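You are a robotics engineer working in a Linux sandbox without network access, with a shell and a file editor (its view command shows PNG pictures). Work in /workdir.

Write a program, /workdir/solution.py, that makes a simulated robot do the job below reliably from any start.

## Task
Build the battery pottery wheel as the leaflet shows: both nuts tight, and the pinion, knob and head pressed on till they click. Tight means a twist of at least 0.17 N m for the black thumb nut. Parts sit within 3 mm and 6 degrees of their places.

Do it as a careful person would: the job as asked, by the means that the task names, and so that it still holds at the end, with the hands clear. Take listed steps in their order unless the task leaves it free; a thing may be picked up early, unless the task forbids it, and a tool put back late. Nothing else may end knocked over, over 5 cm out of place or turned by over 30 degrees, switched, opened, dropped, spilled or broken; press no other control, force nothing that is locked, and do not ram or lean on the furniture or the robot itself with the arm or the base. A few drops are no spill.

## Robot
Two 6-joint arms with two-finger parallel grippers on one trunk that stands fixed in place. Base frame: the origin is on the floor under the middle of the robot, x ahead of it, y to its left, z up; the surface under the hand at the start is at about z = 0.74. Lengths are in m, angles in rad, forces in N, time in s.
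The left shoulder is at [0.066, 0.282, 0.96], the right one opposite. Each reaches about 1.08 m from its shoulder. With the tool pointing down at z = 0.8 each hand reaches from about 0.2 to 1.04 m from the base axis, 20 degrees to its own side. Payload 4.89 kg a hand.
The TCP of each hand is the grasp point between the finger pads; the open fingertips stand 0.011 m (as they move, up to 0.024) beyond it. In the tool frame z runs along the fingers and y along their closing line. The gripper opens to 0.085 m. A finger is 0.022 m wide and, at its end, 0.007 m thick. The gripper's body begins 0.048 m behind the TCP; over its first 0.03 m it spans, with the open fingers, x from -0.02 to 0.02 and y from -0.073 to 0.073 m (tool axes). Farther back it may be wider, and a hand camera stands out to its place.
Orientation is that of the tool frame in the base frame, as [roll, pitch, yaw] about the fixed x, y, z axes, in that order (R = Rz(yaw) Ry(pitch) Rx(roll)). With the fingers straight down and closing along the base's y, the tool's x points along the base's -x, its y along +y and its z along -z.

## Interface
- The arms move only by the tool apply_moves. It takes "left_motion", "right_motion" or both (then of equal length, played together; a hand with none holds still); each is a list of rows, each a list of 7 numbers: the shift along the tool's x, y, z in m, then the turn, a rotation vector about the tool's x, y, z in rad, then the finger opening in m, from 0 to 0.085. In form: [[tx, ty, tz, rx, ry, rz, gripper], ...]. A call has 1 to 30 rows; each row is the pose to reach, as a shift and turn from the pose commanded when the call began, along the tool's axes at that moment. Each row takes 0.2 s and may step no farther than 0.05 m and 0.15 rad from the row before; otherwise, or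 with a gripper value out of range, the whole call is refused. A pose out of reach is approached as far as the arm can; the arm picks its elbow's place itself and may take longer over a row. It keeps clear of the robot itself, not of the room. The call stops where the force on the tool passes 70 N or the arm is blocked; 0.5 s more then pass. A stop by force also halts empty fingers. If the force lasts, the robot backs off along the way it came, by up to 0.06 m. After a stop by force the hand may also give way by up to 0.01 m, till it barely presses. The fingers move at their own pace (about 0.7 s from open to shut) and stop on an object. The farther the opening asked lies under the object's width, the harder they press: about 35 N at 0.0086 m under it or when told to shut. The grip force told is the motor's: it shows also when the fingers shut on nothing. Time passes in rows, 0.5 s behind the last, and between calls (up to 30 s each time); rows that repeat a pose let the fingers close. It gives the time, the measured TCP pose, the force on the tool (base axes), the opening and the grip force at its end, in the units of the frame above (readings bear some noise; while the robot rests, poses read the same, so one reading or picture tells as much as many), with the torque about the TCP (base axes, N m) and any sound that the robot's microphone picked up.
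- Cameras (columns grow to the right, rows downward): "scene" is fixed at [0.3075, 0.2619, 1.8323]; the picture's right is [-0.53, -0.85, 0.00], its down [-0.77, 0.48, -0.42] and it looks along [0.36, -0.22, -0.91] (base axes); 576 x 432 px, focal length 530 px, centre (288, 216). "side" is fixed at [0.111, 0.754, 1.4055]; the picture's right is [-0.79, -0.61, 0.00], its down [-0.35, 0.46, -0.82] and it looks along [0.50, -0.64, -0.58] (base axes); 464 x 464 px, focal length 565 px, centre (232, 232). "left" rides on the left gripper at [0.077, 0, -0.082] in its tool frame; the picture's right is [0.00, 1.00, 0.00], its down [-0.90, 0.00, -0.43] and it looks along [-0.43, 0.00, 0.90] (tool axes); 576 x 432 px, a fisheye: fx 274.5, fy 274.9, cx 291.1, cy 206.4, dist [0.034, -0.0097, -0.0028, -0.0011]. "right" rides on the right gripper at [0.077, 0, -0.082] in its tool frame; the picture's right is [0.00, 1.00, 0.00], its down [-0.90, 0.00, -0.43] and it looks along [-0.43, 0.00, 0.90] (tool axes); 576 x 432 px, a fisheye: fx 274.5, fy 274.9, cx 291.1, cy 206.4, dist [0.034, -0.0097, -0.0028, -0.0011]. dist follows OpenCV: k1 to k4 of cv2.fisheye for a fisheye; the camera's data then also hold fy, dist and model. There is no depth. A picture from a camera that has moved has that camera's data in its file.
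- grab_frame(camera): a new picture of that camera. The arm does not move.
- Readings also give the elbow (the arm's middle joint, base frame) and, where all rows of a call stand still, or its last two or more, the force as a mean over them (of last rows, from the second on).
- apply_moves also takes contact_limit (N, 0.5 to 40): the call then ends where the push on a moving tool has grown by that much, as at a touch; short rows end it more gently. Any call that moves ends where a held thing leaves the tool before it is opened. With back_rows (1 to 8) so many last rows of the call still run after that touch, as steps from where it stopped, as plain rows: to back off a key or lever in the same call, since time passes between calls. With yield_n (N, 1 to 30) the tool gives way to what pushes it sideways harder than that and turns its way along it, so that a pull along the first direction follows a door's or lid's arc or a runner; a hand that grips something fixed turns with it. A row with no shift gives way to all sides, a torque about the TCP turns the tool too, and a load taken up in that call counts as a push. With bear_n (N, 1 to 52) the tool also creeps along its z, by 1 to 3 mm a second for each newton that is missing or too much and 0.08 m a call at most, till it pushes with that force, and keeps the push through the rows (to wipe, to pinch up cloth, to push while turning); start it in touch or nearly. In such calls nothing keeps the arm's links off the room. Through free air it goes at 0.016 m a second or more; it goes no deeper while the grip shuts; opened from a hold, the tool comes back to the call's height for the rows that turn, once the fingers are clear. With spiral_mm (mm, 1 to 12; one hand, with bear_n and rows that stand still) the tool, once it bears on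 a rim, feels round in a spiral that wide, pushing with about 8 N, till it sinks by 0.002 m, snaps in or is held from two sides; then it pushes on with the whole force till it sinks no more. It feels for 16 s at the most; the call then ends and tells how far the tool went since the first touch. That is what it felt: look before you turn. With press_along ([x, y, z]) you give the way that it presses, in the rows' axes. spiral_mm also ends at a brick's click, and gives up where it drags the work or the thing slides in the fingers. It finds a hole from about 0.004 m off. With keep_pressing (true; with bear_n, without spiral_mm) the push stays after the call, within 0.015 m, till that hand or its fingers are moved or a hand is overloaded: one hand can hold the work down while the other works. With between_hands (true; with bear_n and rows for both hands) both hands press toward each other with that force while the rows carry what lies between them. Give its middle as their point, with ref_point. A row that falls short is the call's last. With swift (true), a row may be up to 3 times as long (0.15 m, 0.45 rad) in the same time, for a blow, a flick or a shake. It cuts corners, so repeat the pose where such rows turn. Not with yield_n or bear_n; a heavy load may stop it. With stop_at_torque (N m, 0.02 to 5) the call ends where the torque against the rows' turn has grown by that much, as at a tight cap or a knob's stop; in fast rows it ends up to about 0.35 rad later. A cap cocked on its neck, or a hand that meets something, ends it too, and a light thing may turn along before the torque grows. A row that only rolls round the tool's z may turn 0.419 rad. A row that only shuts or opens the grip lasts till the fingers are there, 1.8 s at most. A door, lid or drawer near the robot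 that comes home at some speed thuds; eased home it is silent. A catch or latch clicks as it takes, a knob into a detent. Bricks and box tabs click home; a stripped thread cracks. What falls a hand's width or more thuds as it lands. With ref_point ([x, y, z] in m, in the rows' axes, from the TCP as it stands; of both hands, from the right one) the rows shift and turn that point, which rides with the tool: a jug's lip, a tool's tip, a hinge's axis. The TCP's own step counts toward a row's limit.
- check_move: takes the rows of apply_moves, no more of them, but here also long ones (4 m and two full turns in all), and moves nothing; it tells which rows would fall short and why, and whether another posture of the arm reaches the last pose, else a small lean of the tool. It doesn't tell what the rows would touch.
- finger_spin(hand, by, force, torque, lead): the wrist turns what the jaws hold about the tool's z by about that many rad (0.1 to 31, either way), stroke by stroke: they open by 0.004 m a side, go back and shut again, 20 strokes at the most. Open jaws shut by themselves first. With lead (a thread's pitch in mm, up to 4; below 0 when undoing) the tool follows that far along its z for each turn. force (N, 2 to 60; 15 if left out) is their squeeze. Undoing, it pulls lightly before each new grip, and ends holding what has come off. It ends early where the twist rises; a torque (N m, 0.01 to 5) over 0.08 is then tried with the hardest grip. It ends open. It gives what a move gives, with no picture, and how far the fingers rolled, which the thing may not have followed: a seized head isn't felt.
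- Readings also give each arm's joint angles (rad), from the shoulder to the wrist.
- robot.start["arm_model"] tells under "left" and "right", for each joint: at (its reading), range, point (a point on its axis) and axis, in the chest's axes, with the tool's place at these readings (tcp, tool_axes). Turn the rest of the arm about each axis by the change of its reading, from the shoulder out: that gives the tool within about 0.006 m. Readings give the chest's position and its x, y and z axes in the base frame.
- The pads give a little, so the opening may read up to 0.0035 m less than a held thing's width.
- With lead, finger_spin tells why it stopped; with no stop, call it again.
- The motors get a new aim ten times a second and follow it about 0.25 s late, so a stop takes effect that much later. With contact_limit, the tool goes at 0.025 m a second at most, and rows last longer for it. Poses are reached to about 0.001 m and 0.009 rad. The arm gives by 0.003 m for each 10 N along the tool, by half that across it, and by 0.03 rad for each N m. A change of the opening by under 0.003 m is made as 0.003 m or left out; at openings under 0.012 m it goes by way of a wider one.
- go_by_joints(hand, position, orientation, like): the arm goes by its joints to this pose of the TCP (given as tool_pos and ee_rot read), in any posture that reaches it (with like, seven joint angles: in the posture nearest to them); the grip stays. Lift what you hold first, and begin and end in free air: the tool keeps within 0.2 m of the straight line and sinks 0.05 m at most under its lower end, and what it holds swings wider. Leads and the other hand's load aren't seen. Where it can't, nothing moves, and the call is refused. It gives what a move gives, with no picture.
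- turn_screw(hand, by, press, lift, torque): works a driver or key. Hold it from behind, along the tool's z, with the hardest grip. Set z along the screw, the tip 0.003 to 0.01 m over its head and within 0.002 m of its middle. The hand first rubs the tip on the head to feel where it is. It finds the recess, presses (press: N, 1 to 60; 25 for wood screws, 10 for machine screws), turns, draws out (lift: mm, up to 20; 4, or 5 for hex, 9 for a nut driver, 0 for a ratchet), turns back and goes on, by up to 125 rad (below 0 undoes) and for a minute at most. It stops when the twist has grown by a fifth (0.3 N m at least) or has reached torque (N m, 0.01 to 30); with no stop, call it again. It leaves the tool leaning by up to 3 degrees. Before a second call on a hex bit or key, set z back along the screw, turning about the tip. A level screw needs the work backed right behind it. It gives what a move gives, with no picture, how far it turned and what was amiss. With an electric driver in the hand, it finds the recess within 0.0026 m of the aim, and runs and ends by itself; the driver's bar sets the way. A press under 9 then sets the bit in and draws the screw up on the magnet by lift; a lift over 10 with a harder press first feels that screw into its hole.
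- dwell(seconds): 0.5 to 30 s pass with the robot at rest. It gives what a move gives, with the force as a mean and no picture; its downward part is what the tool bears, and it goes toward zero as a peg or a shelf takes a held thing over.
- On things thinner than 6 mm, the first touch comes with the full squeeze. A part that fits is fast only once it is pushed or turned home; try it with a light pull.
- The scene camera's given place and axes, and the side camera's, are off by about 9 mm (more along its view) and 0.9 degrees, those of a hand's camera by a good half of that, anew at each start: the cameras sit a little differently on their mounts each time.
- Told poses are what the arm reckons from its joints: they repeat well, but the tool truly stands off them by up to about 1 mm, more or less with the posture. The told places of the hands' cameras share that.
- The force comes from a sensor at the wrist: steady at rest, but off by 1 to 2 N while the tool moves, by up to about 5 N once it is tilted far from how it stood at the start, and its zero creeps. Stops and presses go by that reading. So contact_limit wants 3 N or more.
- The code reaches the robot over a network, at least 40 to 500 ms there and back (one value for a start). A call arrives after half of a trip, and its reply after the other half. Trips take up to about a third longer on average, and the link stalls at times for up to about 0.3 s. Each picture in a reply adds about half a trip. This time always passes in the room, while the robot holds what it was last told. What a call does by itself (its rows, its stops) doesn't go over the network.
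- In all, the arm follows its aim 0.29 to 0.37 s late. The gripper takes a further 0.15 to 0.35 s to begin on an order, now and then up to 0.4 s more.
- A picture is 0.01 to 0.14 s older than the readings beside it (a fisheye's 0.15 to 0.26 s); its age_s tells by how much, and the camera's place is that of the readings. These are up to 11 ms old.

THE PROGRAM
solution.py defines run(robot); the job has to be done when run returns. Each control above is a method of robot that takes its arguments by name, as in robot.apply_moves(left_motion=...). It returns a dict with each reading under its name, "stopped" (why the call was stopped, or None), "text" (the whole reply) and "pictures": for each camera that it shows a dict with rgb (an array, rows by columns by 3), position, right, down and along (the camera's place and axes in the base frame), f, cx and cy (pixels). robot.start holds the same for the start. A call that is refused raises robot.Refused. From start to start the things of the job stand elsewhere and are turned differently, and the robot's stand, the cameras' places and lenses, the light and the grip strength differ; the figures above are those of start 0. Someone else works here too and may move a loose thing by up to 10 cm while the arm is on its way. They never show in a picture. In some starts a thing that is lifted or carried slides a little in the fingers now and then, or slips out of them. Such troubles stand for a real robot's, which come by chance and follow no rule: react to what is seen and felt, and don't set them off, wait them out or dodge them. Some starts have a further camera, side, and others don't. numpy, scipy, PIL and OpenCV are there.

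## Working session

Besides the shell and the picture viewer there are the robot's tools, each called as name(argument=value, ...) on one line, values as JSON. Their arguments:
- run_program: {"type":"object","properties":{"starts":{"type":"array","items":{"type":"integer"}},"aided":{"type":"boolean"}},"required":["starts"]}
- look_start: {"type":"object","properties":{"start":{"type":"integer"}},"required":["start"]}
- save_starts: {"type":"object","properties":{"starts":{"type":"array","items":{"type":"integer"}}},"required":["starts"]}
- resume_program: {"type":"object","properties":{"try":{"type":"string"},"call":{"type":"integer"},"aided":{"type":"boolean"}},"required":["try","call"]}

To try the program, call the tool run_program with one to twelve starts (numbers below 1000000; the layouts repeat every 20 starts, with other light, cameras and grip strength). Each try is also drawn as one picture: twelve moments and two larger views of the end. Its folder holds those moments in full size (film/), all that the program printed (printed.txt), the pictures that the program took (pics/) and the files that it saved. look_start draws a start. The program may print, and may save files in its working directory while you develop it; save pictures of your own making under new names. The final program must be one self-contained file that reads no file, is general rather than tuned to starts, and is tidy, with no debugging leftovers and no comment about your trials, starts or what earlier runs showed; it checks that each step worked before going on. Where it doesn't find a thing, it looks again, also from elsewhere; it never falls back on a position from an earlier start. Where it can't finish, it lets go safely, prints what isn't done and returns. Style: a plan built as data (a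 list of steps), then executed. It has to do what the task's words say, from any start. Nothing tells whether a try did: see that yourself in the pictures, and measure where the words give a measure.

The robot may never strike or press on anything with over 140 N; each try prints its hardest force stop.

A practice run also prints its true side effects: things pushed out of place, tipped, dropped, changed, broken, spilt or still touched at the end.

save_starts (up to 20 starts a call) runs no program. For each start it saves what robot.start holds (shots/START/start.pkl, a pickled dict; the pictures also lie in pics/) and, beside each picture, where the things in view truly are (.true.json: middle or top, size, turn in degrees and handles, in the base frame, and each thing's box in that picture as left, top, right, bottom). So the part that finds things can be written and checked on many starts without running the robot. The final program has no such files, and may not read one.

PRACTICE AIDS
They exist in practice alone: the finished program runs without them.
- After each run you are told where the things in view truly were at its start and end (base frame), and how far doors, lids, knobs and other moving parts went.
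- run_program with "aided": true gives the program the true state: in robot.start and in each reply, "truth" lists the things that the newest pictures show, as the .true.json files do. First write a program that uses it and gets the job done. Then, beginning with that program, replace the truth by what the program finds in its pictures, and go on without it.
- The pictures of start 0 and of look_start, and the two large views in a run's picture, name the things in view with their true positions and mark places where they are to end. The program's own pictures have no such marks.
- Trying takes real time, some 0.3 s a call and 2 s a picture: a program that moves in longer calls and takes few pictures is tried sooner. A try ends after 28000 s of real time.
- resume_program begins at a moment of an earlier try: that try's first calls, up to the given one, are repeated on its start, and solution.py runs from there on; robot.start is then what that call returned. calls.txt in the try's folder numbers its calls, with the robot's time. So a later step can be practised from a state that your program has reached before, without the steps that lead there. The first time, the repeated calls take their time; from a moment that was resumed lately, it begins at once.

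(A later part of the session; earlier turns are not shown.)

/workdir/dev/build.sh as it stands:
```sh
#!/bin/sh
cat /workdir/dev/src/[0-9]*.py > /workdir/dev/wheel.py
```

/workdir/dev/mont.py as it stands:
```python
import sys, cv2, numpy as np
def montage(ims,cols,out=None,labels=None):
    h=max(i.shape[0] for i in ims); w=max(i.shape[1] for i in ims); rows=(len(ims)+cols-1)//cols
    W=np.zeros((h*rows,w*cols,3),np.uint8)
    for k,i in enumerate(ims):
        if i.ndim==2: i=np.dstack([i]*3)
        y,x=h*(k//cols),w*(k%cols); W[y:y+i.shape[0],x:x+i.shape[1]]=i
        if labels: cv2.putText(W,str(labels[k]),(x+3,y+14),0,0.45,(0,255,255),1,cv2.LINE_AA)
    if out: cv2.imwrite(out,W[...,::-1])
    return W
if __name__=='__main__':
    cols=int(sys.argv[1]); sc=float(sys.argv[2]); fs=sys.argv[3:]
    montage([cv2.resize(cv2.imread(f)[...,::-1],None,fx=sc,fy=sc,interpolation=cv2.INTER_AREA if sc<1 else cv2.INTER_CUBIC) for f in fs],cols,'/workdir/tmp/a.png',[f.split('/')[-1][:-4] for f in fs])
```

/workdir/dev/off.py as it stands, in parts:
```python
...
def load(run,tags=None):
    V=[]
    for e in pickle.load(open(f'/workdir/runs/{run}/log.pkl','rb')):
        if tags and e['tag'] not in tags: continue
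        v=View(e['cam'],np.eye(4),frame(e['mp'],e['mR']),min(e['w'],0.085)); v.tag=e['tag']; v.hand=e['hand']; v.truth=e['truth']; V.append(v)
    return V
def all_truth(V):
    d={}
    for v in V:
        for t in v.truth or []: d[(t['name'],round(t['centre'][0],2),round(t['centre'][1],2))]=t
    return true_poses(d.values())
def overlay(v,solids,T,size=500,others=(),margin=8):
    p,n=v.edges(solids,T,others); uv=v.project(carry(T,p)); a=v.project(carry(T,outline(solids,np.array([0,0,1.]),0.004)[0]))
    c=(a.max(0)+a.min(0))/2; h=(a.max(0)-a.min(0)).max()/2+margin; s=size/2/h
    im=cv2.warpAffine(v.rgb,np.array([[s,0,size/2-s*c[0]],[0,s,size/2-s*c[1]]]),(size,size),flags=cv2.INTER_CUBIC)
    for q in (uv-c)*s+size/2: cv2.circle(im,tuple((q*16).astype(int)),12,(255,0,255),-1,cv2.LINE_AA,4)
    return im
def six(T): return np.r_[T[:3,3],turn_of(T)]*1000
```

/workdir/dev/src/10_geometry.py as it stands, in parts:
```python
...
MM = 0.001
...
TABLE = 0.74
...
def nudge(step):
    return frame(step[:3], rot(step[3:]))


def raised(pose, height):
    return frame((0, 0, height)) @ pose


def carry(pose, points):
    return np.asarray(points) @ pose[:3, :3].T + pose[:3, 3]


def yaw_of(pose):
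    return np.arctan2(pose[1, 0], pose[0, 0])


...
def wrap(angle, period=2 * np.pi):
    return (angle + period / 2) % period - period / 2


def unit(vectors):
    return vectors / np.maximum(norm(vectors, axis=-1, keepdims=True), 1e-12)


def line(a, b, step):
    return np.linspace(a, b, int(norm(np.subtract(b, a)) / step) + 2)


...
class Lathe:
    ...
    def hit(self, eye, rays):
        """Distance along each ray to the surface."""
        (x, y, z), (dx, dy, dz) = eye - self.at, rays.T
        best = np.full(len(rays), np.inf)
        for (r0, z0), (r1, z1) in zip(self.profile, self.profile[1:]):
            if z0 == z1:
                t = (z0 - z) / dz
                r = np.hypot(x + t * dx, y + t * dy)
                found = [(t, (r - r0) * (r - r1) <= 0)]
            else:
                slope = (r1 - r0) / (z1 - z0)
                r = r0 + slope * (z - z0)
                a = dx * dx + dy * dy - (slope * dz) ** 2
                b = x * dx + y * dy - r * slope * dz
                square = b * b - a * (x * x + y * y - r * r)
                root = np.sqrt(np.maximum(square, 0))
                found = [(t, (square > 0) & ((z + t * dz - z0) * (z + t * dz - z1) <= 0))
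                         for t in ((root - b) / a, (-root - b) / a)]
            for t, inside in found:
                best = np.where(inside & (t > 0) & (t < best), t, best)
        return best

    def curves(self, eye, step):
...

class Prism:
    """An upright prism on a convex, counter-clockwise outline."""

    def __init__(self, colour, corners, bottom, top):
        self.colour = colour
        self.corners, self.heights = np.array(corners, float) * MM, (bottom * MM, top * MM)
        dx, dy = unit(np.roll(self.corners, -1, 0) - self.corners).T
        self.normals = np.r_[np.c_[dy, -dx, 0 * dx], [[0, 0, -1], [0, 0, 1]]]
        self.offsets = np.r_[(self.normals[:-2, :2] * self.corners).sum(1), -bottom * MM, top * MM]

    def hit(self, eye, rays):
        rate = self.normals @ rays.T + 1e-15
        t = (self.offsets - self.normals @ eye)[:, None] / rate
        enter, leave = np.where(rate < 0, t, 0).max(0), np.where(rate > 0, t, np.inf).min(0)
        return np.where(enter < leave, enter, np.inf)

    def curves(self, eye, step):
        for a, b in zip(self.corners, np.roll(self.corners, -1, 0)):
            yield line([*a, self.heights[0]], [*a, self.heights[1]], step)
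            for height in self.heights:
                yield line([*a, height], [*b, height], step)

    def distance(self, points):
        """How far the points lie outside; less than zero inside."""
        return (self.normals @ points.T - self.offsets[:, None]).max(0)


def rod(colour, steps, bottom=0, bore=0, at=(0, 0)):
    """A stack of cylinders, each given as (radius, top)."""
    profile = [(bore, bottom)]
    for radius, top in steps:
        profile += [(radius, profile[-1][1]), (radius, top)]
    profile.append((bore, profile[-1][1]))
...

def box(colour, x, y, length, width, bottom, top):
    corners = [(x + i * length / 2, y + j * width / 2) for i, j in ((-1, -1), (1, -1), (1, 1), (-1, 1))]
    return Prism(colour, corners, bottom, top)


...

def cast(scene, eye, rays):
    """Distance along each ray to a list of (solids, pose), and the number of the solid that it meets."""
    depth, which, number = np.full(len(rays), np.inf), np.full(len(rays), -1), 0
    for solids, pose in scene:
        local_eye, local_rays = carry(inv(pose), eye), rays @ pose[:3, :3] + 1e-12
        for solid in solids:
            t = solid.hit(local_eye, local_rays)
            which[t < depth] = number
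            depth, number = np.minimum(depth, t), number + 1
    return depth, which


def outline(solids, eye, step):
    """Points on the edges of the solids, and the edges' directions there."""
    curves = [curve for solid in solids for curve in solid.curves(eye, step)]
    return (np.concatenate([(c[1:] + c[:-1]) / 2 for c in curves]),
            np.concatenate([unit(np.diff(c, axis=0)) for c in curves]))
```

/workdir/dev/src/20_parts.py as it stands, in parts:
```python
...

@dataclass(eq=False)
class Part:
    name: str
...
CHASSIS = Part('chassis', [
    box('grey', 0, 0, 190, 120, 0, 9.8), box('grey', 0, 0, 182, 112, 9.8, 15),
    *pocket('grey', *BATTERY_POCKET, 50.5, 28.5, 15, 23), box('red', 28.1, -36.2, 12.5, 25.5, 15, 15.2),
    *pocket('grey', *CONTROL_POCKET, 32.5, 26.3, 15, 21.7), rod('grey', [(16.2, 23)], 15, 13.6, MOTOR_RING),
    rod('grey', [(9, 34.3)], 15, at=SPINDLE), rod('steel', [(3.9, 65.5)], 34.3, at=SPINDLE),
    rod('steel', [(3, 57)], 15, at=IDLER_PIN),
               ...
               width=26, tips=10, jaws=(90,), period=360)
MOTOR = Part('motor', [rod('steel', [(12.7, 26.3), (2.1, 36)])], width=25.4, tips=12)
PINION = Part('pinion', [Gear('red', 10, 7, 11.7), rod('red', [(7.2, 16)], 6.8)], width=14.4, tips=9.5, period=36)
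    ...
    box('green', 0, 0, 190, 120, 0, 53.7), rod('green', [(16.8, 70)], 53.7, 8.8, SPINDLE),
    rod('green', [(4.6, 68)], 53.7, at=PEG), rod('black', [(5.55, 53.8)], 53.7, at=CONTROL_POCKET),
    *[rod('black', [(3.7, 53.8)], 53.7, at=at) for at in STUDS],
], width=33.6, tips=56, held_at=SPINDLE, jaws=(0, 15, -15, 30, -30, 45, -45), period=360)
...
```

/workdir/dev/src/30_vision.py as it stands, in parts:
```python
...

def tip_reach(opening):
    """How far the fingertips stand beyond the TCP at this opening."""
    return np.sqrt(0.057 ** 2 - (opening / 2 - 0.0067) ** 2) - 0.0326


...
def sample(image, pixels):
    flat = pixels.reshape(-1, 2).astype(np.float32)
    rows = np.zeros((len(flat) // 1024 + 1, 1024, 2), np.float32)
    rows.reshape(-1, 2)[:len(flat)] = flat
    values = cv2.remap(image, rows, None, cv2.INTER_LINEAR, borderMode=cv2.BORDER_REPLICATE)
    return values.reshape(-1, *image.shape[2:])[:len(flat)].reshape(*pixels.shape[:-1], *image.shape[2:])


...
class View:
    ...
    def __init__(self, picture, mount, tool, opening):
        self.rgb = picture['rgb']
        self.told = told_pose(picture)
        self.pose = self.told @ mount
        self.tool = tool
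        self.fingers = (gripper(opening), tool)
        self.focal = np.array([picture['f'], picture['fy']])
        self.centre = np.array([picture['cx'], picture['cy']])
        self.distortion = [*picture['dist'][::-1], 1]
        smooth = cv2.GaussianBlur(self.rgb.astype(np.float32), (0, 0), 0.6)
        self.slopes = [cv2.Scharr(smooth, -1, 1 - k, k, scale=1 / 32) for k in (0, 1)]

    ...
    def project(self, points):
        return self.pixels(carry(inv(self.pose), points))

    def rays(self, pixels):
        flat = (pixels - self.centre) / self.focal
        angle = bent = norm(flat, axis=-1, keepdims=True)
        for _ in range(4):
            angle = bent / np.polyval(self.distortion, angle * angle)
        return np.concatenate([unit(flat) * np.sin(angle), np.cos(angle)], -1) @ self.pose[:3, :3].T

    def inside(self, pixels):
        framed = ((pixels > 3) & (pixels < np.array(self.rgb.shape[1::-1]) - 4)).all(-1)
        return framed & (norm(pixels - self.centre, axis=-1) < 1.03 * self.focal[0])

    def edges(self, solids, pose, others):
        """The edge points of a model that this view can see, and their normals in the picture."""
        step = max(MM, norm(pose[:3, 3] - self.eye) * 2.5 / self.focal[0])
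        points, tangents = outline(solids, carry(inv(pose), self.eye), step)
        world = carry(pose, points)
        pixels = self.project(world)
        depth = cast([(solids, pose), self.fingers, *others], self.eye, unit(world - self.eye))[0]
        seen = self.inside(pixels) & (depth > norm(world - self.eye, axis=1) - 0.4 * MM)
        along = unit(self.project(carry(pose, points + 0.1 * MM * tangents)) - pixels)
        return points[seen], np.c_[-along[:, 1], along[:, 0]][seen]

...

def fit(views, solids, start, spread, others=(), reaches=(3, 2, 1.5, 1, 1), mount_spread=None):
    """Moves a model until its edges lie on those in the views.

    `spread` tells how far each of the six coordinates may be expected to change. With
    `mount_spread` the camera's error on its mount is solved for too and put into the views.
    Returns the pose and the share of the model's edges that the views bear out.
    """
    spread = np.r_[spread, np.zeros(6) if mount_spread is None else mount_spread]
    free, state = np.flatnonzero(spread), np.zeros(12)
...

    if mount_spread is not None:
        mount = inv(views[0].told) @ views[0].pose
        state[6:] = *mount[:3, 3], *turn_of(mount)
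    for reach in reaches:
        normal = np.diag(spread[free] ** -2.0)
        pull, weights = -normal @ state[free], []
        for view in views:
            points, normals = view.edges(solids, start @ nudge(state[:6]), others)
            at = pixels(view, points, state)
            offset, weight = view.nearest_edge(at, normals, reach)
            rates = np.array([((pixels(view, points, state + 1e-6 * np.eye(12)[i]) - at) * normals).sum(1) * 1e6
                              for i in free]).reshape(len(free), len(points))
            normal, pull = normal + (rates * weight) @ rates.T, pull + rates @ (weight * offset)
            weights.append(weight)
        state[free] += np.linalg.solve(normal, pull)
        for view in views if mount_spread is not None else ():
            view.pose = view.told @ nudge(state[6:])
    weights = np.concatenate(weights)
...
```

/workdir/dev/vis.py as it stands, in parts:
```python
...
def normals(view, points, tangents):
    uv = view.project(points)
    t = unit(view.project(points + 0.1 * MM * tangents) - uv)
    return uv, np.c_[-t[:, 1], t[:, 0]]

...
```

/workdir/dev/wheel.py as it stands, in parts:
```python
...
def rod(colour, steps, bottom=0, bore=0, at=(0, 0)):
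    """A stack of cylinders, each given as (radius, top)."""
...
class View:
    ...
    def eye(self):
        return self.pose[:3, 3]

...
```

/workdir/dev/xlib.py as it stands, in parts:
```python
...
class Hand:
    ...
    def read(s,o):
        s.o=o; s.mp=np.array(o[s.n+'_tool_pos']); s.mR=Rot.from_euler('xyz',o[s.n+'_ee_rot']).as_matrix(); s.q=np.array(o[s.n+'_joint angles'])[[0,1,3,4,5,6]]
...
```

View /workdir/tmp/a.png

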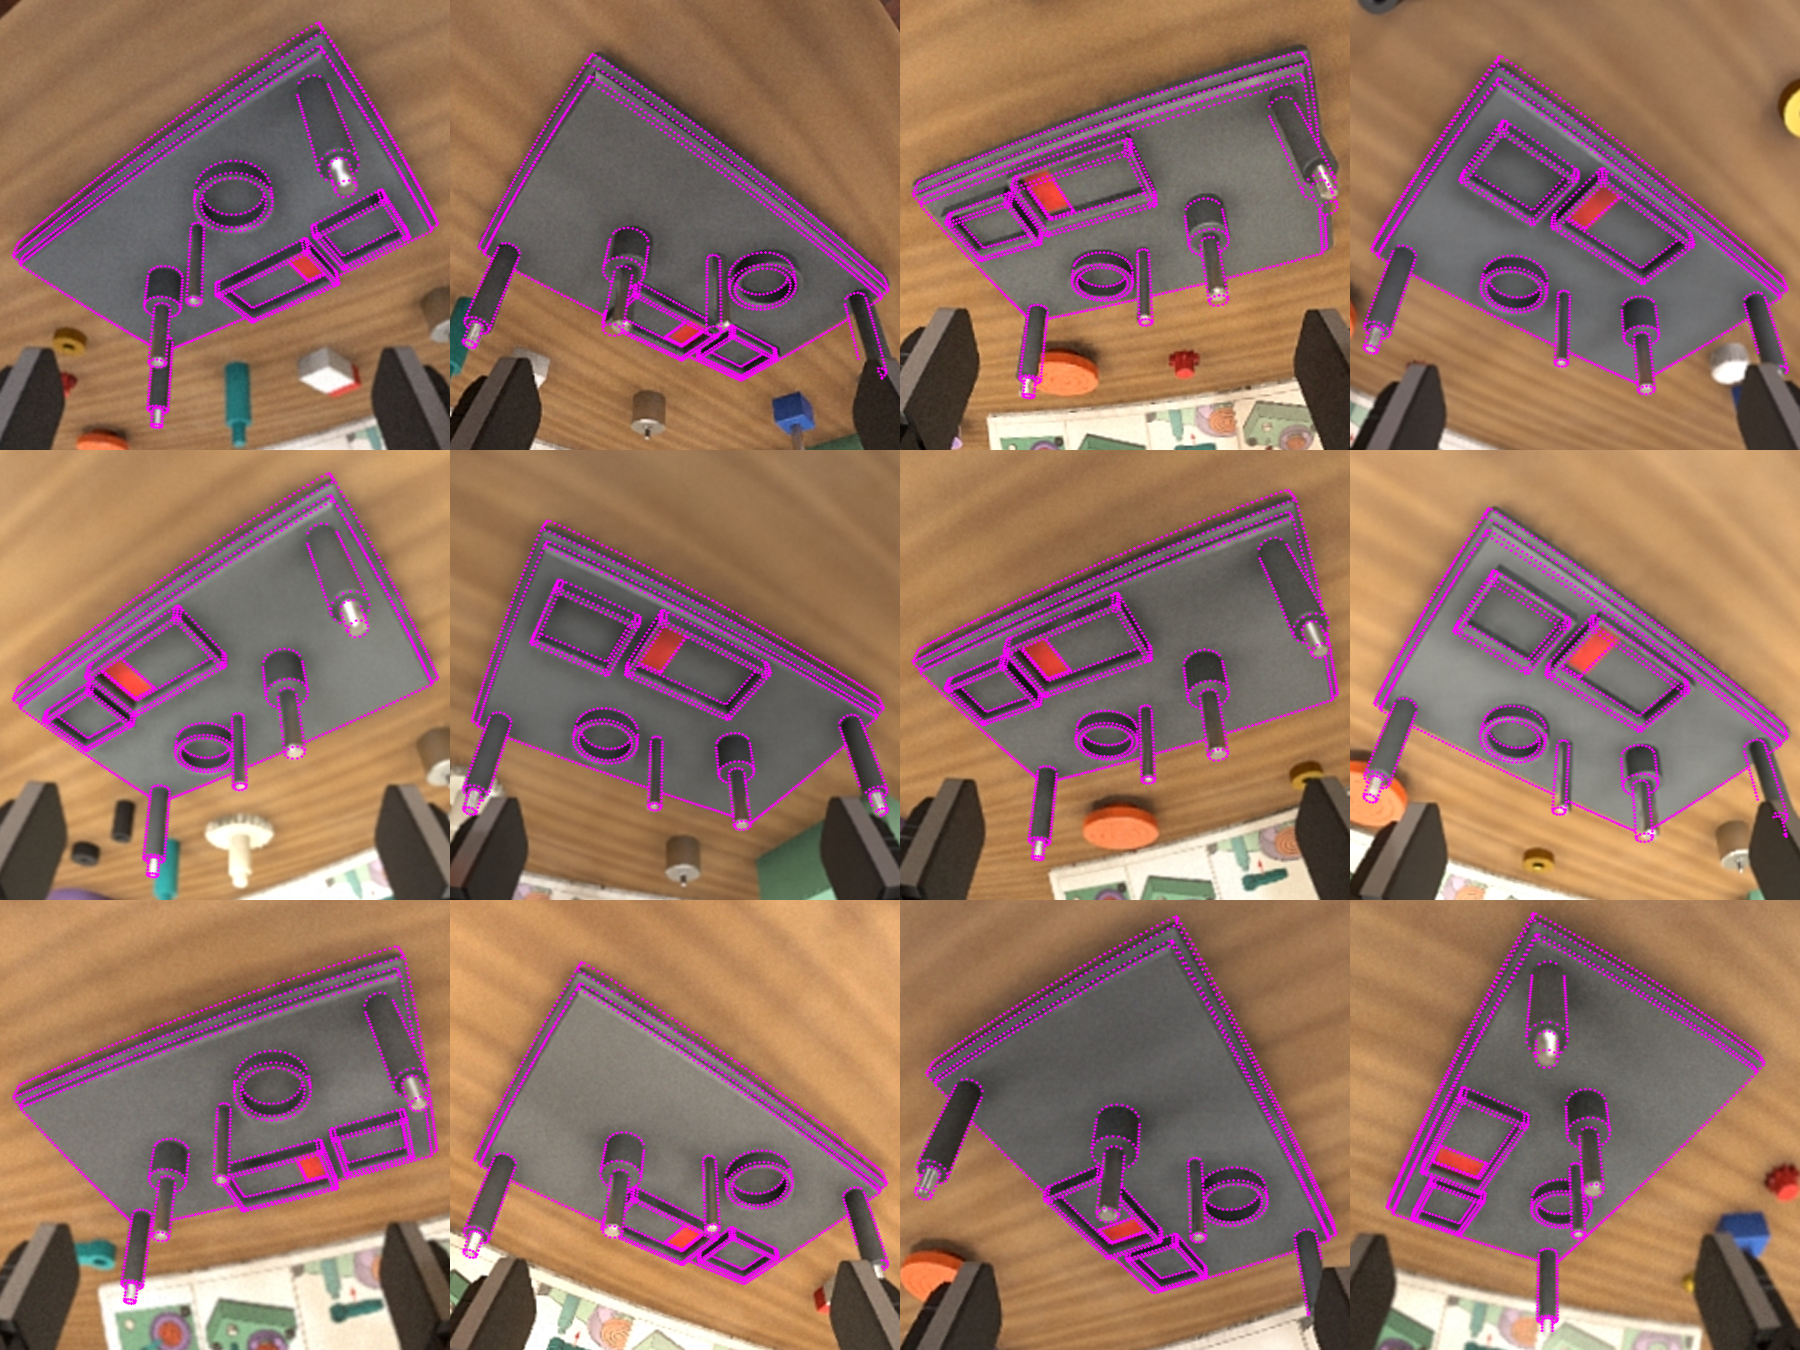

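```bash
cd /workdir; python3 - <<'E'
import re
s=open('dev/src/10_geometry.py').read()
s=s.replace('''        """Distance along each ray to the surface."""
        (x, y, z), (dx, dy, dz) = eye - self.at, rays.T
        best = np.full(len(rays), np.inf)
''','''        """Distance along each ray to the surface, and how level the surface is there."""
        (x, y, z), (dx, dy, dz) = eye - self.at, rays.T
        best, level = np.full(len(rays), np.inf), np.zeros(len(rays))
''')
s=s.replace('''                best = np.where(inside & (t > 0) & (t < best), t, best)
        return best
''','''                nearer = inside & (t > 0) & (t < best)
                best[nearer], level[nearer] = t[nearer], abs(r1 - r0) / np.hypot(r1 - r0, z1 - z0)
        return best, level
''')
a=s.index('class Prism'); b=s.index('def rod')
s=s[:a]+'''class Prism:
    """A prism on a convex, counter-clockwise outline, with its top drawn in by `inset`."""

    def __init__(self, colour, corners, bottom, top, inset=0):
        self.colour = colour
        corners, ones = np.array(corners, float), np.ones(len(corners))
        outward = unit(np.roll(corners, -1, 0) - corners) @ [[0, -1], [1, 0]]
        previous = np.roll(outward, 1, 0)
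        mitre = (outward + previous) / (1 + (outward * previous).sum(1, keepdims=True))
        self.rims = np.c_[corners, bottom * ones] * MM, np.c_[corners - inset * mitre, top * ones] * MM
        walls = unit(np.c_[outward * (top - bottom), inset * ones])
        self.normals = np.r_[walls, [[0, 0, -1], [0, 0, 1]]]
        self.offsets = np.r_[(walls * self.rims[0]).sum(1), -bottom * MM, top * MM]

    def hit(self, eye, rays):
        rate = self.normals @ rays.T + 1e-15
        t = (self.offsets - self.normals @ eye)[:, None] / rate
        enter, leave = np.where(rate < 0, t, 0), np.where(rate > 0, t, np.inf).min(0)
        face, enter = enter.argmax(0), enter.max(0)
        return np.where(enter < leave, enter, np.inf), abs(self.normals[face, 2])

    def curves(self, eye, step):
        for rim in self.rims:
            yield from (line(a, b, step) for a, b in zip(rim, np.roll(rim, -1, 0)))
        yield from (line(a, b, step) for a, b in zip(*self.rims))

    def distance(self, points):
        """How far the points lie outside; less than zero inside."""
        return (self.normals @ points.T - self.offsets[:, None]).max(0)


'''+s[b:]
s=s.replace('def box(colour, x, y, length, width, bottom, top):','def box(colour, x, y, length, width, bottom, top, inset=0):').replace('return Prism(colour, corners, bottom, top)','return Prism(colour, corners, bottom, top, inset)')
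a=s.index('def cast'); b=s.index('def outline')
s=s[:a]+'''def cast(scene, eye, rays):
    """Follows rays into a list of (solids, pose).

    Gives for each the distance, the number of the solid met (-1 for none) and how level it is there.
    """
    depth, which, level = np.full(len(rays), np.inf), np.full(len(rays), -1), np.ones(len(rays))
    number = 0
    for solids, pose in scene:
        local_eye, local_rays = carry(inv(pose), eye), rays @ pose[:3, :3] + 1e-12
        for solid in solids:
            t, flat = solid.hit(local_eye, local_rays)
            nearer = t < depth
            depth[nearer], which[nearer], level[nearer] = t[nearer], number, flat[nearer]
            number += 1
    return depth, which, level


'''+s[b:]
open('dev/src/10_geometry.py','w').write(s)
s=open('dev/src/20_parts.py').read()
s=s.replace("box('grey', 0, 0, 182, 112, 9.8, 15),","box('grey', 0, 0, 184, 114, 9.8, 13), box('grey', 0, 0, 184, 114, 13, 15, 2.3),")
open('dev/src/20_parts.py','w').write(s)
E
dev/build.sh
cat > tmp/c.py <<'E'
import sys; sys.path.insert(0,'/workdir/dev')
from off import *
from collections import defaultdict
M=pickle.load(open('tmp/mounts.pkl','rb')); D=defaultdict(list)
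g=np.stack(np.meshgrid(np.arange(0,576,1.),np.arange(0,432,1.)),-1)
for k in range(6):
    V=load(f'006_start{k}'); tr=all_truth(V)
    for v in V:
        v.pose=v.told@M[k,v.hand]
        R=v.rays(g.reshape(-1,2)); t=(TABLE-v.eye[2])/R[:,2]; P=(v.eye+R*t[:,None]).reshape(432,576,3)
        fing=np.isfinite(cast([v.fingers],v.eye,R)[0]).reshape(432,576)|~v.inside(g)
        m=(P[...,0]>.52)&(P[...,0]<.85)&(abs(P[...,1])<.45)&~fing&(t.reshape(432,576)>0)
        px=v.rgb[m].astype(float); px=px[(px[:,0]>1.3*px[:,2])]
        wood=np.median(px,0); D['wood',1].append(wood)
        R=R.reshape(432,576,3)
        for p,T in tr.items():
            uv=v.project(carry(T,p.cloud)); lo=np.maximum(uv.min(0).astype(int),0); hi=np.minimum(uv.max(0).astype(int),[575,431])
            if (hi-lo<5).any(): continue
            sl=np.s_[lo[1]:hi[1],lo[0]:hi[0]]; r=R[sl]; d,w,l=[a.reshape(r.shape[:2]) for a in cast([(p.solids,T)],v.eye,r.reshape(-1,3))]
            for c in set(s.colour for s in p.solids):
                for top in (0,1):
                    mm=np.isin(w,[i for i,s in enumerate(p.solids) if s.colour==c])&((l>.9) if top else (l<.4))&~fing[sl]
                    mm=cv2.erode(mm.astype(np.uint8),np.ones((4,4)),borderValue=0)>0
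                    if mm.sum()>8: D[p.name[:9]+' '+c,top].append(np.r_[np.median(v.rgb[sl][mm],0)/wood])
    print(k,[ (v.hand[0],w.round()) for v,w in zip(V,D['wood',1][-14:])][:4])
for key in sorted(D):
    a=np.array(D[key]); l=np.log(a+1e-2); L=l.mean(1)
    print(f'{key[0]:18s}',key[1],f'{len(a):3d}',np.median(a,0),'lum sd',L.std().round(2),'chroma sd',(l[:,0]-l[:,1]).std().round(2),(l[:,2]-l[:,1]).std().round(2))
pickle.dump(dict(D),open('tmp/col.pkl','wb'))
E
python3 tmp/c.py
```

```text
0 [('l', array([157., 118.,  84.])), ('r', array([190., 139.,  95.])), ('l', array([173., 130.,  95.])), ('r', array([184., 135.,  94.]))]
1 [('l', array([190., 139.,  90.])), ('r', array([181., 137.,  97.])), ('l', array([166., 121.,  78.])), ('r', array([157., 119.,  85.]))]
2 [('l', array([181., 139.,  92.])), ('r', array([165., 124.,  84.])), ('l', array([165., 125.,  84.])), ('r', array([153., 115.,  80.]))]
3 [('l', array([193., 144.,  94.])), ('r', array([195., 150., 101.])), ('l', array([171., 127.,  84.])), ('r', array([176., 136.,  93.]))]
4 [('l', array([203., 150., 100.])), ('r', array([193., 142.,  92.])), ('l', array([186., 138.,  93.])), ('r', array([187., 138.,  90.]))]
5 [('l', array([177., 133.,  92.])), ('r', array([182., 137.,  92.])), ('l', array([145., 108.,  76.])), ('r', array([186., 140.,  96.]))]
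battery p red      0  19 [0.72 0.27 0.24] lum sd 0.41 chroma sd 0.41 0.16
battery p red      1  36 [1.37 0.69 0.85] lum sd 0.24 chroma sd 0.22 0.09
battery p white    0  42 [0.92 1.09 1.38] lum sd 0.26 chroma sd 0.05 0.07
battery p white    1  50 [1.43 1.89 2.72] lum sd 0.28 chroma sd 0.09 0.08
chassis grey       0  82 [0.4  0.5  0.68] lum sd 0.19 chroma sd 0.04 0.05
chassis grey       1  83 [0.62 0.82 1.17] lum sd 0.06 chroma sd 0.01 0.02
chassis red        1  62 [1.18 0.56 0.74] lum sd 0.14 chroma sd 0.2 0.03
chassis steel      0  54 [0.43 0.55 0.76] lum sd 0.14 chroma sd 0.04 0.03
chassis steel      1  33 [1.04 1.24 1.66] lum sd 0.27 chroma sd 0.05 0.06
cover black        1   7 [0.13 0.32 0.24] lum sd 0.79 chroma sd 0.5 0.51
cover green        0  56 [0.56 0.92 0.99] lum sd 0.17 chroma sd 0.09 0.05
cover green        1  40 [1.03 1.78 2.15] lum sd 0.1 chroma sd 0.02 0.03
guide arm teal     0  24 [0.21 0.78 1.04] lum sd 0.27 chroma sd 0.32 0.09
guide arm teal     1  37 [0.42 1.36 1.93] lum sd 0.15 chroma sd 0.2 0.02
guide pos teal     0  50 [0.27 0.76 0.94] lum sd 0.17 chroma sd 0.3 0.08
guide pos teal     1  14 [0.59 1.25 1.71] lum sd 0.28 chroma sd 0.38 0.11
idler gea yellow   0  17 [0.88 0.81 0.17] lum sd 0.56 chroma sd 0.07 1.24
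idler gea yellow   1  38 [1.28 1.35 0.65] lum sd 0.21 chroma sd 0.04 0.25
motor steel        0  57 [0.64 0.62 0.6 ] lum sd 0.16 chroma sd 0.04 0.08
motor steel        1  51 [1.07 1.32 1.77] lum sd 0.21 chroma sd 0.05 0.07
pinion red         0  15 [0.78 0.26 0.29] lum sd 0.22 chroma sd 0.19 0.12
pinion red         1  33 [1.41 0.71 0.88] lum sd 0.24 chroma sd 0.24 0.06
slip pan purple    0  44 [0.76 0.77 1.63] lum sd 0.17 chroma sd 0.03 0.06
slip pan purple    1  31 [0.83 0.87 1.74] lum sd 0.09 chroma sd 0.02 0.03
spacer sl black    0  55 [0.25 0.25 0.29] lum sd 0.38 chroma sd 0.06 0.1
spacer sl black    1  10 [0.5  0.61 0.85] lum sd 0.22 chroma sd 0.06 0.06
speed con blue     0  52 [0.24 0.42 0.97] lum sd 0.18 chroma sd 0.14 0.15
speed con blue     1  47 [0.47 0.86 2.04] lum sd 0.1 chroma sd 0.12 0.15
speed con steel    0  32 [0.52 0.62 1.15] lum sd 0.13 chroma sd 0.2 0.28
speed kno white    0  40 [0.8  0.92 1.1 ] lum sd 0.2 chroma sd 0.04 0.07
speed kno white    1  53 [1.43 1.9  2.75] lum sd 0.14 chroma sd 0.05 0.07
spindle g white    0  48 [1.15 1.37 1.66] lum sd 0.15 chroma sd 0.04 0.05
spindle g white    1  52 [1.4  1.79 2.43] lum sd 0.09 chroma sd 0.03 0.05
thrust be brass    0  22 [0.56 0.41 0.04] lum sd 0.64 chroma sd 0.17 1.06
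thrust be brass    1  41 [1.25 1.26 0.76] lum sd 0.3 chroma sd 0.1 0.3
thumb nut black    0  36 [0.2  0.21 0.24] lum sd 0.43 chroma sd 0.06 0.11
thumb nut black    1  81 [0.52 0.63 0.83] lum sd 0.17 chroma sd 0.05 0.06
wood               1  84 [176. 130.  89.] lum sd 0.09 chroma sd 0.02 0.03
```

```bash
cd /workdir; python3 - <<'E'
s=open('dev/src/20_parts.py').read()
s=s.replace('''@dataclass(eq=False)
class Part:''','''# How each material looks on a level face and on a wall, at the brightness at which the table looks like WOOD.
WOOD = np.array([176, 130, 89])
COLOURS = {
    'black': ((88, 80, 72), (38, 30, 24)), 'grey': ((109, 107, 104), (66, 62, 58)),
    'white': ((252, 246, 238), (170, 148, 122)), 'steel': ((183, 165, 150), (80, 73, 68)),
    'tin': ((192, 176, 160), (113, 81, 53)), 'brass': ((220, 168, 64), (105, 60, 8)),
    'red': ((240, 84, 72), (135, 35, 25)), 'orange': ((250, 130, 72), (165, 66, 24)),
    'yellow': ((238, 196, 60), (155, 105, 15)), 'green': ((181, 231, 191), (99, 120, 88)),
    'teal': ((74, 177, 172), (42, 100, 88)), 'blue': ((83, 112, 182), (42, 55, 86)),
    'purple': ((160, 126, 178), (125, 94, 138)), 'hole': ((25, 35, 25), (25, 35, 25)),
}


@dataclass(eq=False)
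class Part:''')
s=s.replace("rod('steel', [(12.7, 26.3), (2.1, 36)])]","rod('tin', [(12.7, 26.3)]), rod('steel', [(2.1, 36)], 26.3)]")
s=s.replace("rod('black', [(5.55","rod('hole', [(5.55").replace("rod('black', [(3.7","rod('hole', [(3.7")
open('dev/src/20_parts.py','w').write(s)
s=open('dev/src/30_vision.py').read()
a=s.index('    def edges(self'); b=s.index('def fit(')
s=s[:a]+'''    def on_table(self, pixels, height=0.0):
        rays = self.rays(pixels)
        return self.eye + rays * ((TABLE + height - self.eye[2]) / np.minimum(rays[..., 2:], -0.01))

    def paint(self, scene, pixels):
        """The colours that a scene on the table should give at these pixels, and the solids seen there."""
        _, which, level = cast(scene, self.eye, self.rays(pixels))
        faces = np.array([COLOURS[solid.colour] for solids, _ in scene for solid in solids] + [(WOOD, WOOD)])[which]
        return np.minimum((faces[:, 1] + level[:, None] * (faces[:, 0] - faces[:, 1])) * self.gain, 255), which

    def edges(self, solids, pose, others):
        """The edges of a model that show in this view: points, normals and the step in colour across them."""
        scene = [(solids, pose), *others]
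        step = max(MM, norm(pose[:3, 3] - self.eye) * 2.5 / self.focal[0])
        points, tangents = outline(solids, carry(inv(pose), self.eye), step)
        world = carry(pose, points)
        pixels, rays = self.project(world), unit(world - self.eye)
        depth = cast([*scene, self.fingers], self.eye, rays)[0]
        seen = self.inside(pixels) & (depth > norm(world - self.eye, axis=1) - 0.4 * MM)
        normals = unit(self.project(carry(pose, points + 0.1 * MM * tangents)) - pixels) @ [[0, 1], [-1, 0]]
        points, pixels, normals = points[seen], pixels[seen], normals[seen]
        sides = self.paint(scene, np.r_[pixels + 0.7 * normals, pixels - 0.7 * normals])[0]
        steps = (sides[:len(points)] - sides[len(points):]) @ STRESS_HUE
        plain = norm(steps, axis=1) > 15
        return points[plain], normals[plain], unit(steps[plain])

    def contrast(self, pixels, normals, steps):
        """Strength of the edges at these pixels, as far as they run and change colour as expected."""
        gx, gy = (sample(slope, pixels) for slope in self.slopes)
        agreeing = np.maximum(((gx * normals[..., :1] + gy * normals[..., 1:]) * steps).sum(-1), 0)
        return agreeing ** 3 / ((gx * gx + gy * gy).sum(-1) + 1e-6)

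    def nearest_edge(self, pixels, normals, steps, reach):
        """Offset along each normal to the best edge within about `reach` pixels, and its weight."""
        offsets = np.arange(-np.ceil(4 * reach) - 2, np.ceil(4 * reach) + 3) / 2
        strength = self.contrast(pixels[:, None] + offsets[:, None] * normals[:, None], normals[:, None], steps[:, None])
        before, peak, after = strength[:, :-2], strength[:, 1:-1], strength[:, 2:]
        merit = peak * (peak >= before) * (peak > after) * np.exp(-0.5 * (offsets[1:-1] / reach) ** 2)
        best = np.arange(len(pixels)), merit.argmax(1)
        before, peak, after, found = before[best], peak[best], after[best], merit[best] > 0
        offset = found * (offsets[best[1] + 1] + 0.25 * (before - after) / np.minimum(before - 2 * peak + after, -1e-6))
        return offset, found * peak ** 2 / (peak ** 2 + 16) / (1 + (1.5 * offset / reach) ** 2)


'''+s[b:]
s=s.replace("points, normals = view.edges(","points, normals, steps = view.edges(").replace("view.nearest_edge(at, normals, reach)","view.nearest_edge(at, normals, steps, reach)")
s=s.replace('''        smooth = cv2.GaussianBlur(self.rgb.astype(np.float32), (0, 0), 0.6)
''','''        red, green, blue = np.moveaxis(self.rgb + 1.0, -1, 0)
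        wooden = (abs(red / green - 1.35) < 0.15) & (abs(blue / green - 0.68) < 0.15) & (green > 70)
        self.gain = np.median(self.rgb[wooden], axis=0) / WOOD if wooden.mean() > 0.03 else np.ones(3)
        smooth = cv2.GaussianBlur((self.rgb @ STRESS_HUE).astype(np.float32), (0, 0), 0.6)
''')
s=s.replace('''def tip_reach''','''STRESS_HUE = 1.3 * np.eye(3) - 0.6 / 3      # weighs changes of hue more than changes of brightness


def tip_reach''')
open('dev/src/30_vision.py','w').write(s)
s=open('dev/off.py').read()
s=s.replace('p,n=v.edges','p,n,_=v.edges')
open('dev/off.py','w').write(s)
E
dev/build.sh
cat > tmp/c.py <<'E'
import sys; sys.path.insert(0,'/workdir/dev')
from off import *
ims=[]; out={}
for k in range(6):
    V=load(f'006_start{k}'); tr=all_truth(V)
    for h in ('left','right'):
        vs=[v for v in V if v.hand==h and v.tag=='cal']; t0=time.time()
        ms=[.005,.005,.01,.012,.012,.012]
        T,s=fit(vs,CHASSIS.solids,tr[CHASSIS]@nudge(np.random.randn(6)*[.004,.004,0,0,0,.04]),[.01,.01,.001,0,0,.1],reaches=(10,8,6,4,3,2,1.5,1,1,1),mount_spread=ms)
        M=inv(vs[0].told)@vs[0].pose; out[k,h]=M
        print(k,h,round(s,2),'err',six(inv(tr[CHASSIS])@T)[[0,1,2,5]],'mount',six(M),round(time.time()-t0,1))
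        for v in V:
            if v.hand==h: v.pose=v.told@M
        print('     single',*[six(inv(T)@fit([v],CHASSIS.solids,T,[.01,.01,0,0,0,.1],reaches=(1.5,1,1))[0])[[0,1,5]] for v in V if v.hand==h])
        ims.append(overlay(vs[2],CHASSIS.solids,T,450))
pickle.dump(out,open('tmp/mounts.pkl','wb'))
montage(ims[:6],3,'tmp/a.png')
E
python3 tmp/c.py
```

```text
0 left 0.56 err [  0.46  -0.28   0.39 -10.04] mount [  1.13  -6.84   2.03 -10.49   3.79  10.79] 0.6
     single [-0.26  1.06  1.54] [ 1.71 -0.12  0.11] [1.21 1.43 3.06] [-0.04  2.32  0.67] [-0.01  0.2   0.94] [ 0.15 -0.16  0.66] [-0.14  0.03 -0.04]
0 right 0.61 err [-0.43 -0.38  1.25  5.83] mount [ -3.23   1.54   8.73  -5.33  -9.71 -11.65] 0.7
     single [1.26 4.31 3.87] [-1.43 -2.15  2.85] [-1.66  2.33 -1.8 ] [0.08 2.63 0.81] [-0.01  0.02 -0.96] [0.03 0.04 2.13] [-0.02 -0.05 -0.61]
1 left 0.59 err [ 0.9  -0.05  1.38 -0.76] mount [-2.13  2.33  3.04  3.91  0.9  -2.56] 0.6
     single [-0.63 -0.23  0.51] [ 0.01 -0.57  1.8 ] [-0.06 -0.1   0.83] [-0.54  0.    0.29] [ 0.02 -0.22  1.83] [-0.19  0.18 -1.94] [0.19 0.02 1.44]
1 right 0.6 err [-0.65 -0.18  0.63 -0.45] mount [ -1.17  -0.94 -11.35   6.26   0.82   2.36] 0.6
     single [-0.46 -0.91 -0.37] [-1.11 -0.7   3.87] [-0.34 -0.55  2.27] [ 0.39 -0.41  1.35] [ 0.02 -0.01 -0.43] [-0.03 -0.02  0.46] [ 0.01  0.02 -0.13]
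2 left 0.48 err [ 0.16 -0.06  1.74 -2.63] mount [-0.74  1.27  0.13  9.31  0.38 -3.81] 0.6
     single [-0.15 -1.1   0.19] [-1.16 -0.44 -0.25] [-0.55 -1.49 -7.48] [-1.68 -3.13 -2.9 ] [-0.01 -0.02  0.82] [-0.01  0.04 -0.81] [ 0.03 -0.03  0.24]
2 right 0.57 err [-0.17  1.03 -1.45 -1.94] mount [ 1.7   3.52 -4.85  6.71  0.6   5.82] 0.6
     single [ 0.16  0.81 -1.54] [-1.44  0.71 -0.14] [-0.23 -0.77 -3.84] [ 0.77 -1.69 -2.95] [-0.1   0.01 -3.23] [ 0.16 -0.01  1.29] [-0.06 -0.07  2.29]
3 left 0.62 err [  0.6    0.86   1.61 -10.08] mount [-5.18 -3.01  3.43 10.03  0.54  0.98] 0.6
     single [ 1.25  0.02 -0.86] [-0.73 -0.63  1.  ] [-0.91 -1.52  0.33] [ 0.17 -2.08 -0.55] [-0.02 -0.09  1.33] [-0.04  0.07 -1.48] [ 0.07 -0.01  1.  ]
3 right 0.63 err [ 0.91 -0.53 -1.16 -0.09] mount [-4.64  5.39 -3.25 -0.01 12.57 -2.66] 0.6
     single [-2.56 -2.02 -2.22] [-1.92 -2.75  0.87] [-0.22 -1.28  1.46] [-0.71 -1.   -1.8 ] [ 0.1  -0.01 -0.33] [-0.06 -0.04  0.55] [ 0.04  0.06 -0.53]
4 left 0.51 err [ 0.52  0.49  1.86 -8.11] mount [ 3.05 -1.76 -8.74 -5.35  7.13  8.04] 0.7
     single [0.62 0.17 3.13] [ 0.41  0.87 -1.03] [0.2  0.91 1.34] [1.27 0.53 3.38] [ 0.   -0.    1.19] [-0.03  0.01 -0.77] [ 0.02  0.01 -0.72]
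4 right 0.56 err [ -0.89  -0.72   0.6  -23.53] mount [  4.03   2.25  -4.64   0.59 -15.71   9.78] 0.6
     single [ -4.07  -3.23 -12.13] [ -0.38  -4.78 -26.57] [-0.85 -2.74  0.45] [-4.62 -2.93  1.86] [ 0.03 -0.04  1.09] [-0.04 -0.02  0.11] [ 0.01  0.02 -1.25]
5 left 0.63 err [-0.4  -0.28  2.21  5.44] mount [  0.4   -1.12 -19.41 -12.95  13.03 -16.05] 0.7
     single [0.36 0.64 2.37] [ 0.04 -0.91  3.01] [ 1.8  -1.7   4.12] [1.98 0.22 4.2 ] [ 0.01  0.02 -0.46] [ 0.01 -0.02  2.22] [-0.    0.02 -1.77]
5 right 0.53 err [ 0.5  -0.28 -0.03 -6.66] mount [ 2.53  1.97 -4.85 -3.81 -1.21  6.77] 0.7
     single [ 2.04  0.09 -8.99] [ 0.92  1.71 -2.48] [-0.56  0.19 -0.31] [ 0.16 -1.31 -0.52] [0.01 0.05 0.9 ] [ 0.04 -0.07 -0.48] [-0.07  0.03 -0.71]
```

View /workdir/tmp/a.png

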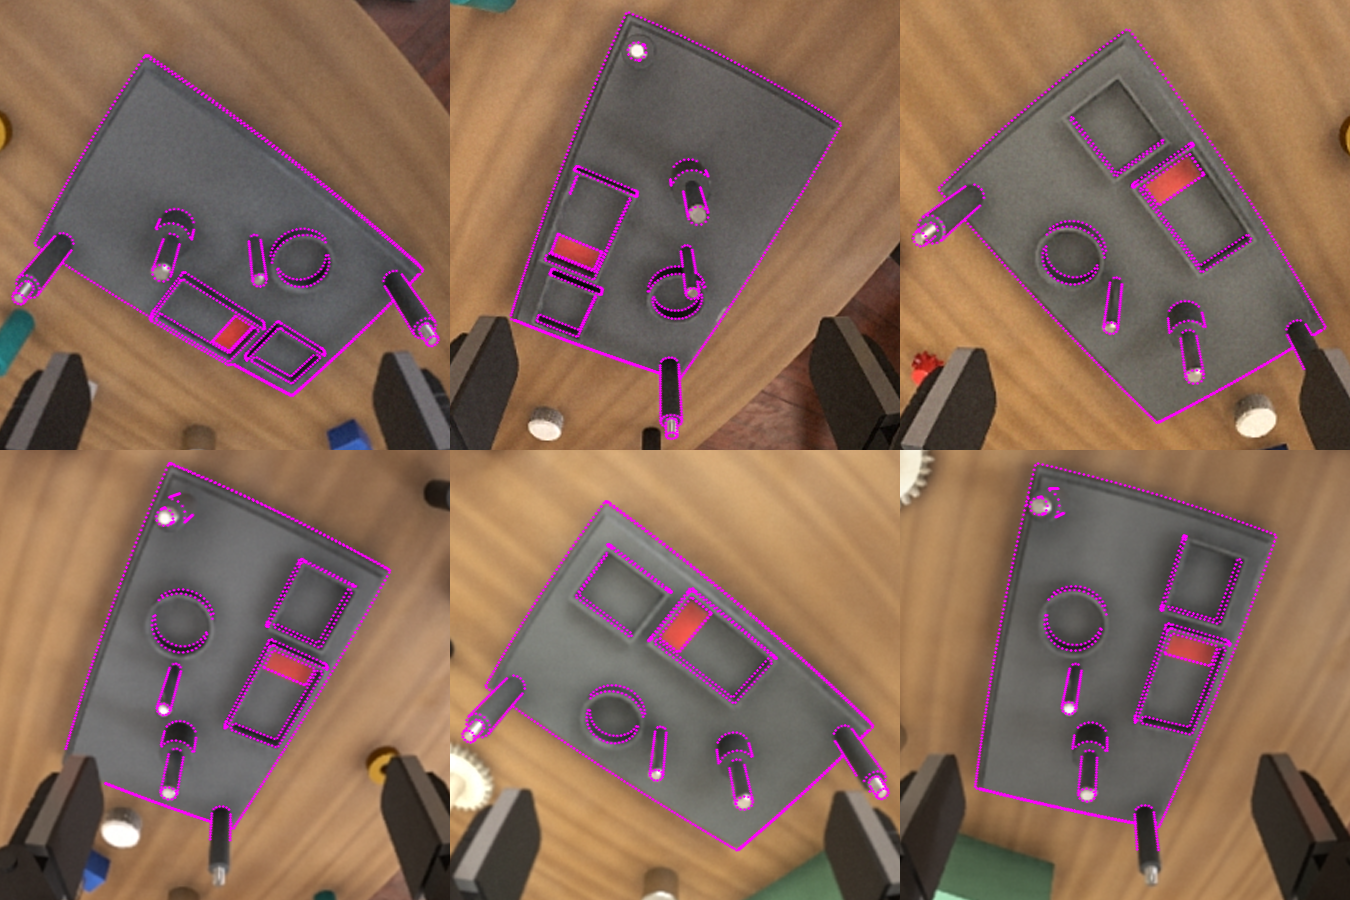

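```bash
cd /workdir; cat > tmp/c.py <<'E'
import sys; sys.path.insert(0,'/workdir/dev')
from off import *
from collections import defaultdict
ims=[]; out={}; E=defaultdict(list)
for k in range(6):
    V=load(f'006_start{k}'); tr=all_truth(V)
    for h in ('left','right'):
        vs=[v for v in V if v.hand==h]; t0=time.time()
        ms=[.005,.005,.01,.012,.012,.012]
        T,s=fit(vs,CHASSIS.solids,tr[CHASSIS]@nudge(np.random.randn(6)*[.004,.004,0,0,0,.04]),[.01,.01,.001,0,0,.1],reaches=(10,8,6,4,3,2,1.5,1,1,1),mount_spread=ms)
        M=inv(vs[0].told)@vs[0].pose; out[k,h]=M
        print(k,h,round(s,2),'err',six(inv(tr[CHASSIS])@T)[[0,1,2,5]],'mount',six(M),round(time.time()-t0,1),'single',np.array([norm(six(inv(T)@fit([v],CHASSIS.solids,T,[.01,.01,0,0,0,.1],reaches=(1.5,1,1))[0])[:2]) for v in vs]))
        for p,P in tr.items():
            if p is CHASSIS: continue
            for v in vs:
                if v.tag=='cal' and norm(P[:3,3]-v.eye)<0.27 and len(v.edges(p.solids,P,[])[0])>25:
                    Q,s=fit([v],p.solids,raised(P,T[2,3]-TABLE),[.005,.005,0,0,0,.1*(p.period>0)],[(CHASSIS.solids,T)])
                    d=(Q[:2,3]-P[:2,3])*1000; u=unit(P[:2,3]-v.eye[:2])
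                    E[p.name].append([d@u,d@[-u[1],u[0]],np.degrees(wrap(yaw_of(Q)-yaw_of(P))),s])
for n,e in E.items(): e=np.array(e); print(f'{n:15s}',len(e),e.mean(0),e.std(0))
pickle.dump(out,open('tmp/mounts.pkl','wb'))
E
python3 tmp/c.py
```

```text
0 left 0.55 err [ 0.44 -0.25  0.42 -3.53] mount [  0.4   -7.14   2.02 -11.94   6.98   5.07] 1.3 single [0.71 0.58 0.69 0.25 0.18 0.25 0.09]
0 right 0.61 err [-0.44 -0.36  1.28 -4.3 ] mount [ -2.26   1.25   8.74  -6.54 -14.29  -2.37] 1.2 single [0.76 0.17 0.19 0.41 0.05 0.05 0.06]
1 left 0.6 err [ 0.91 -0.06  1.4  -1.75] mount [-1.71  2.02  3.13  2.47 -1.01 -1.76] 1.3 single [0.23 0.31 0.27 0.29 0.2  0.27 0.17]
1 right 0.59 err [-0.67 -0.19  0.59 -0.92] mount [ -1.1   -1.43 -11.21   4.28   0.54   2.82] 1.2 single [0.6  0.86 0.23 0.41 0.04 0.03 0.03]
2 left 0.5 err [ 0.18 -0.04  1.76  1.68] mount [-0.6   1.32  0.05  9.44 -0.23 -8.78] 1.3 single [0.18 0.24 1.13 0.72 0.06 0.07 0.08]
2 right 0.55 err [-0.22  0.95 -1.59  2.79] mount [ 1.25  2.17 -4.44  1.17  2.8   1.08] 1.4 single [0.62 0.23 0.42 0.83 0.15 0.13 0.09]
3 left 0.61 err [ 0.62  0.86  1.73 -4.34] mount [-5.41 -2.69  3.25 11.15  1.63 -4.36] 1.3 single [0.76 0.29 0.34 0.19 0.08 0.1  0.06]
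3 right 0.58 err [ 0.89 -0.57 -1.18 -5.07] mount [-3.53  4.8  -3.09 -2.35  7.73  0.77] 1.3 single [0.67 0.66 0.15 0.46 0.12 0.1  0.08]
4 left 0.5 err [ 0.52  0.53  1.83 -7.63] mount [ 3.52 -2.48 -8.48 -8.33  5.16  7.33] 1.3 single [0.67 0.32 0.49 0.42 0.02 0.06 0.05]
4 right 0.54 err [-0.54 -0.39  0.78 -7.4 ] mount [ 1.9   1.97 -4.82 -0.62 -5.6  -3.29] 1.2 single [0.94 0.78 0.34 0.79 0.47 0.38 0.29]
5 left 0.62 err [-0.41 -0.29  2.16  0.39] mount [  0.4   -1.95 -19.19 -16.39  12.99 -10.88] 1.2 single [0.22 0.39 0.22 0.3  0.02 0.04 0.07]
5 right 0.53 err [ 0.47 -0.31  0.04 -1.5 ] mount [ 2.52  1.41 -4.65 -6.33 -0.96  1.51] 1.3 single [0.81 0.62 0.45 0.75 0.11 0.09 0.11]
speed control   4 [0.19 0.05 0.37 0.62] [0.38 0.88 0.07 0.03]
motor           5 [-0.09  0.15  0.    0.51] [0.47 0.37 0.   0.04]
spacer sleeve   12 [-0.12  0.22  0.    0.75] [0.46 0.64 0.   0.03]
thrust bearing  14 [0.06 0.08 0.   0.69] [0.6  0.69 0.   0.1 ]
idler gear      4 [ 0.25 -0.16  0.32  0.59] [0.57 0.26 0.6  0.11]
speed knob      8 [-1.02  0.44  0.    0.65] [0.56 0.54 0.   0.07]
battery pack    5 [-0.52  0.31 -0.39  0.6 ] [0.77 0.95 1.24 0.03]
guide post      2 [-0.65 -0.58  0.    0.69] [0.3  0.13 0.   0.13]
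pinion          4 [-0.57  0.02  0.31  0.38] [0.79 1.09 0.8  0.07]
thumb nut       12 [-0.19  0.21  0.    0.69] [0.66 0.74 0.   0.11]
spindle gear    5 [-0.33  0.16 -0.05  0.63] [0.44 0.8  0.24 0.06]
guide arm       1 [ 0.34 -0.63 -0.08  0.74] [0. 0. 0. 0.]
```

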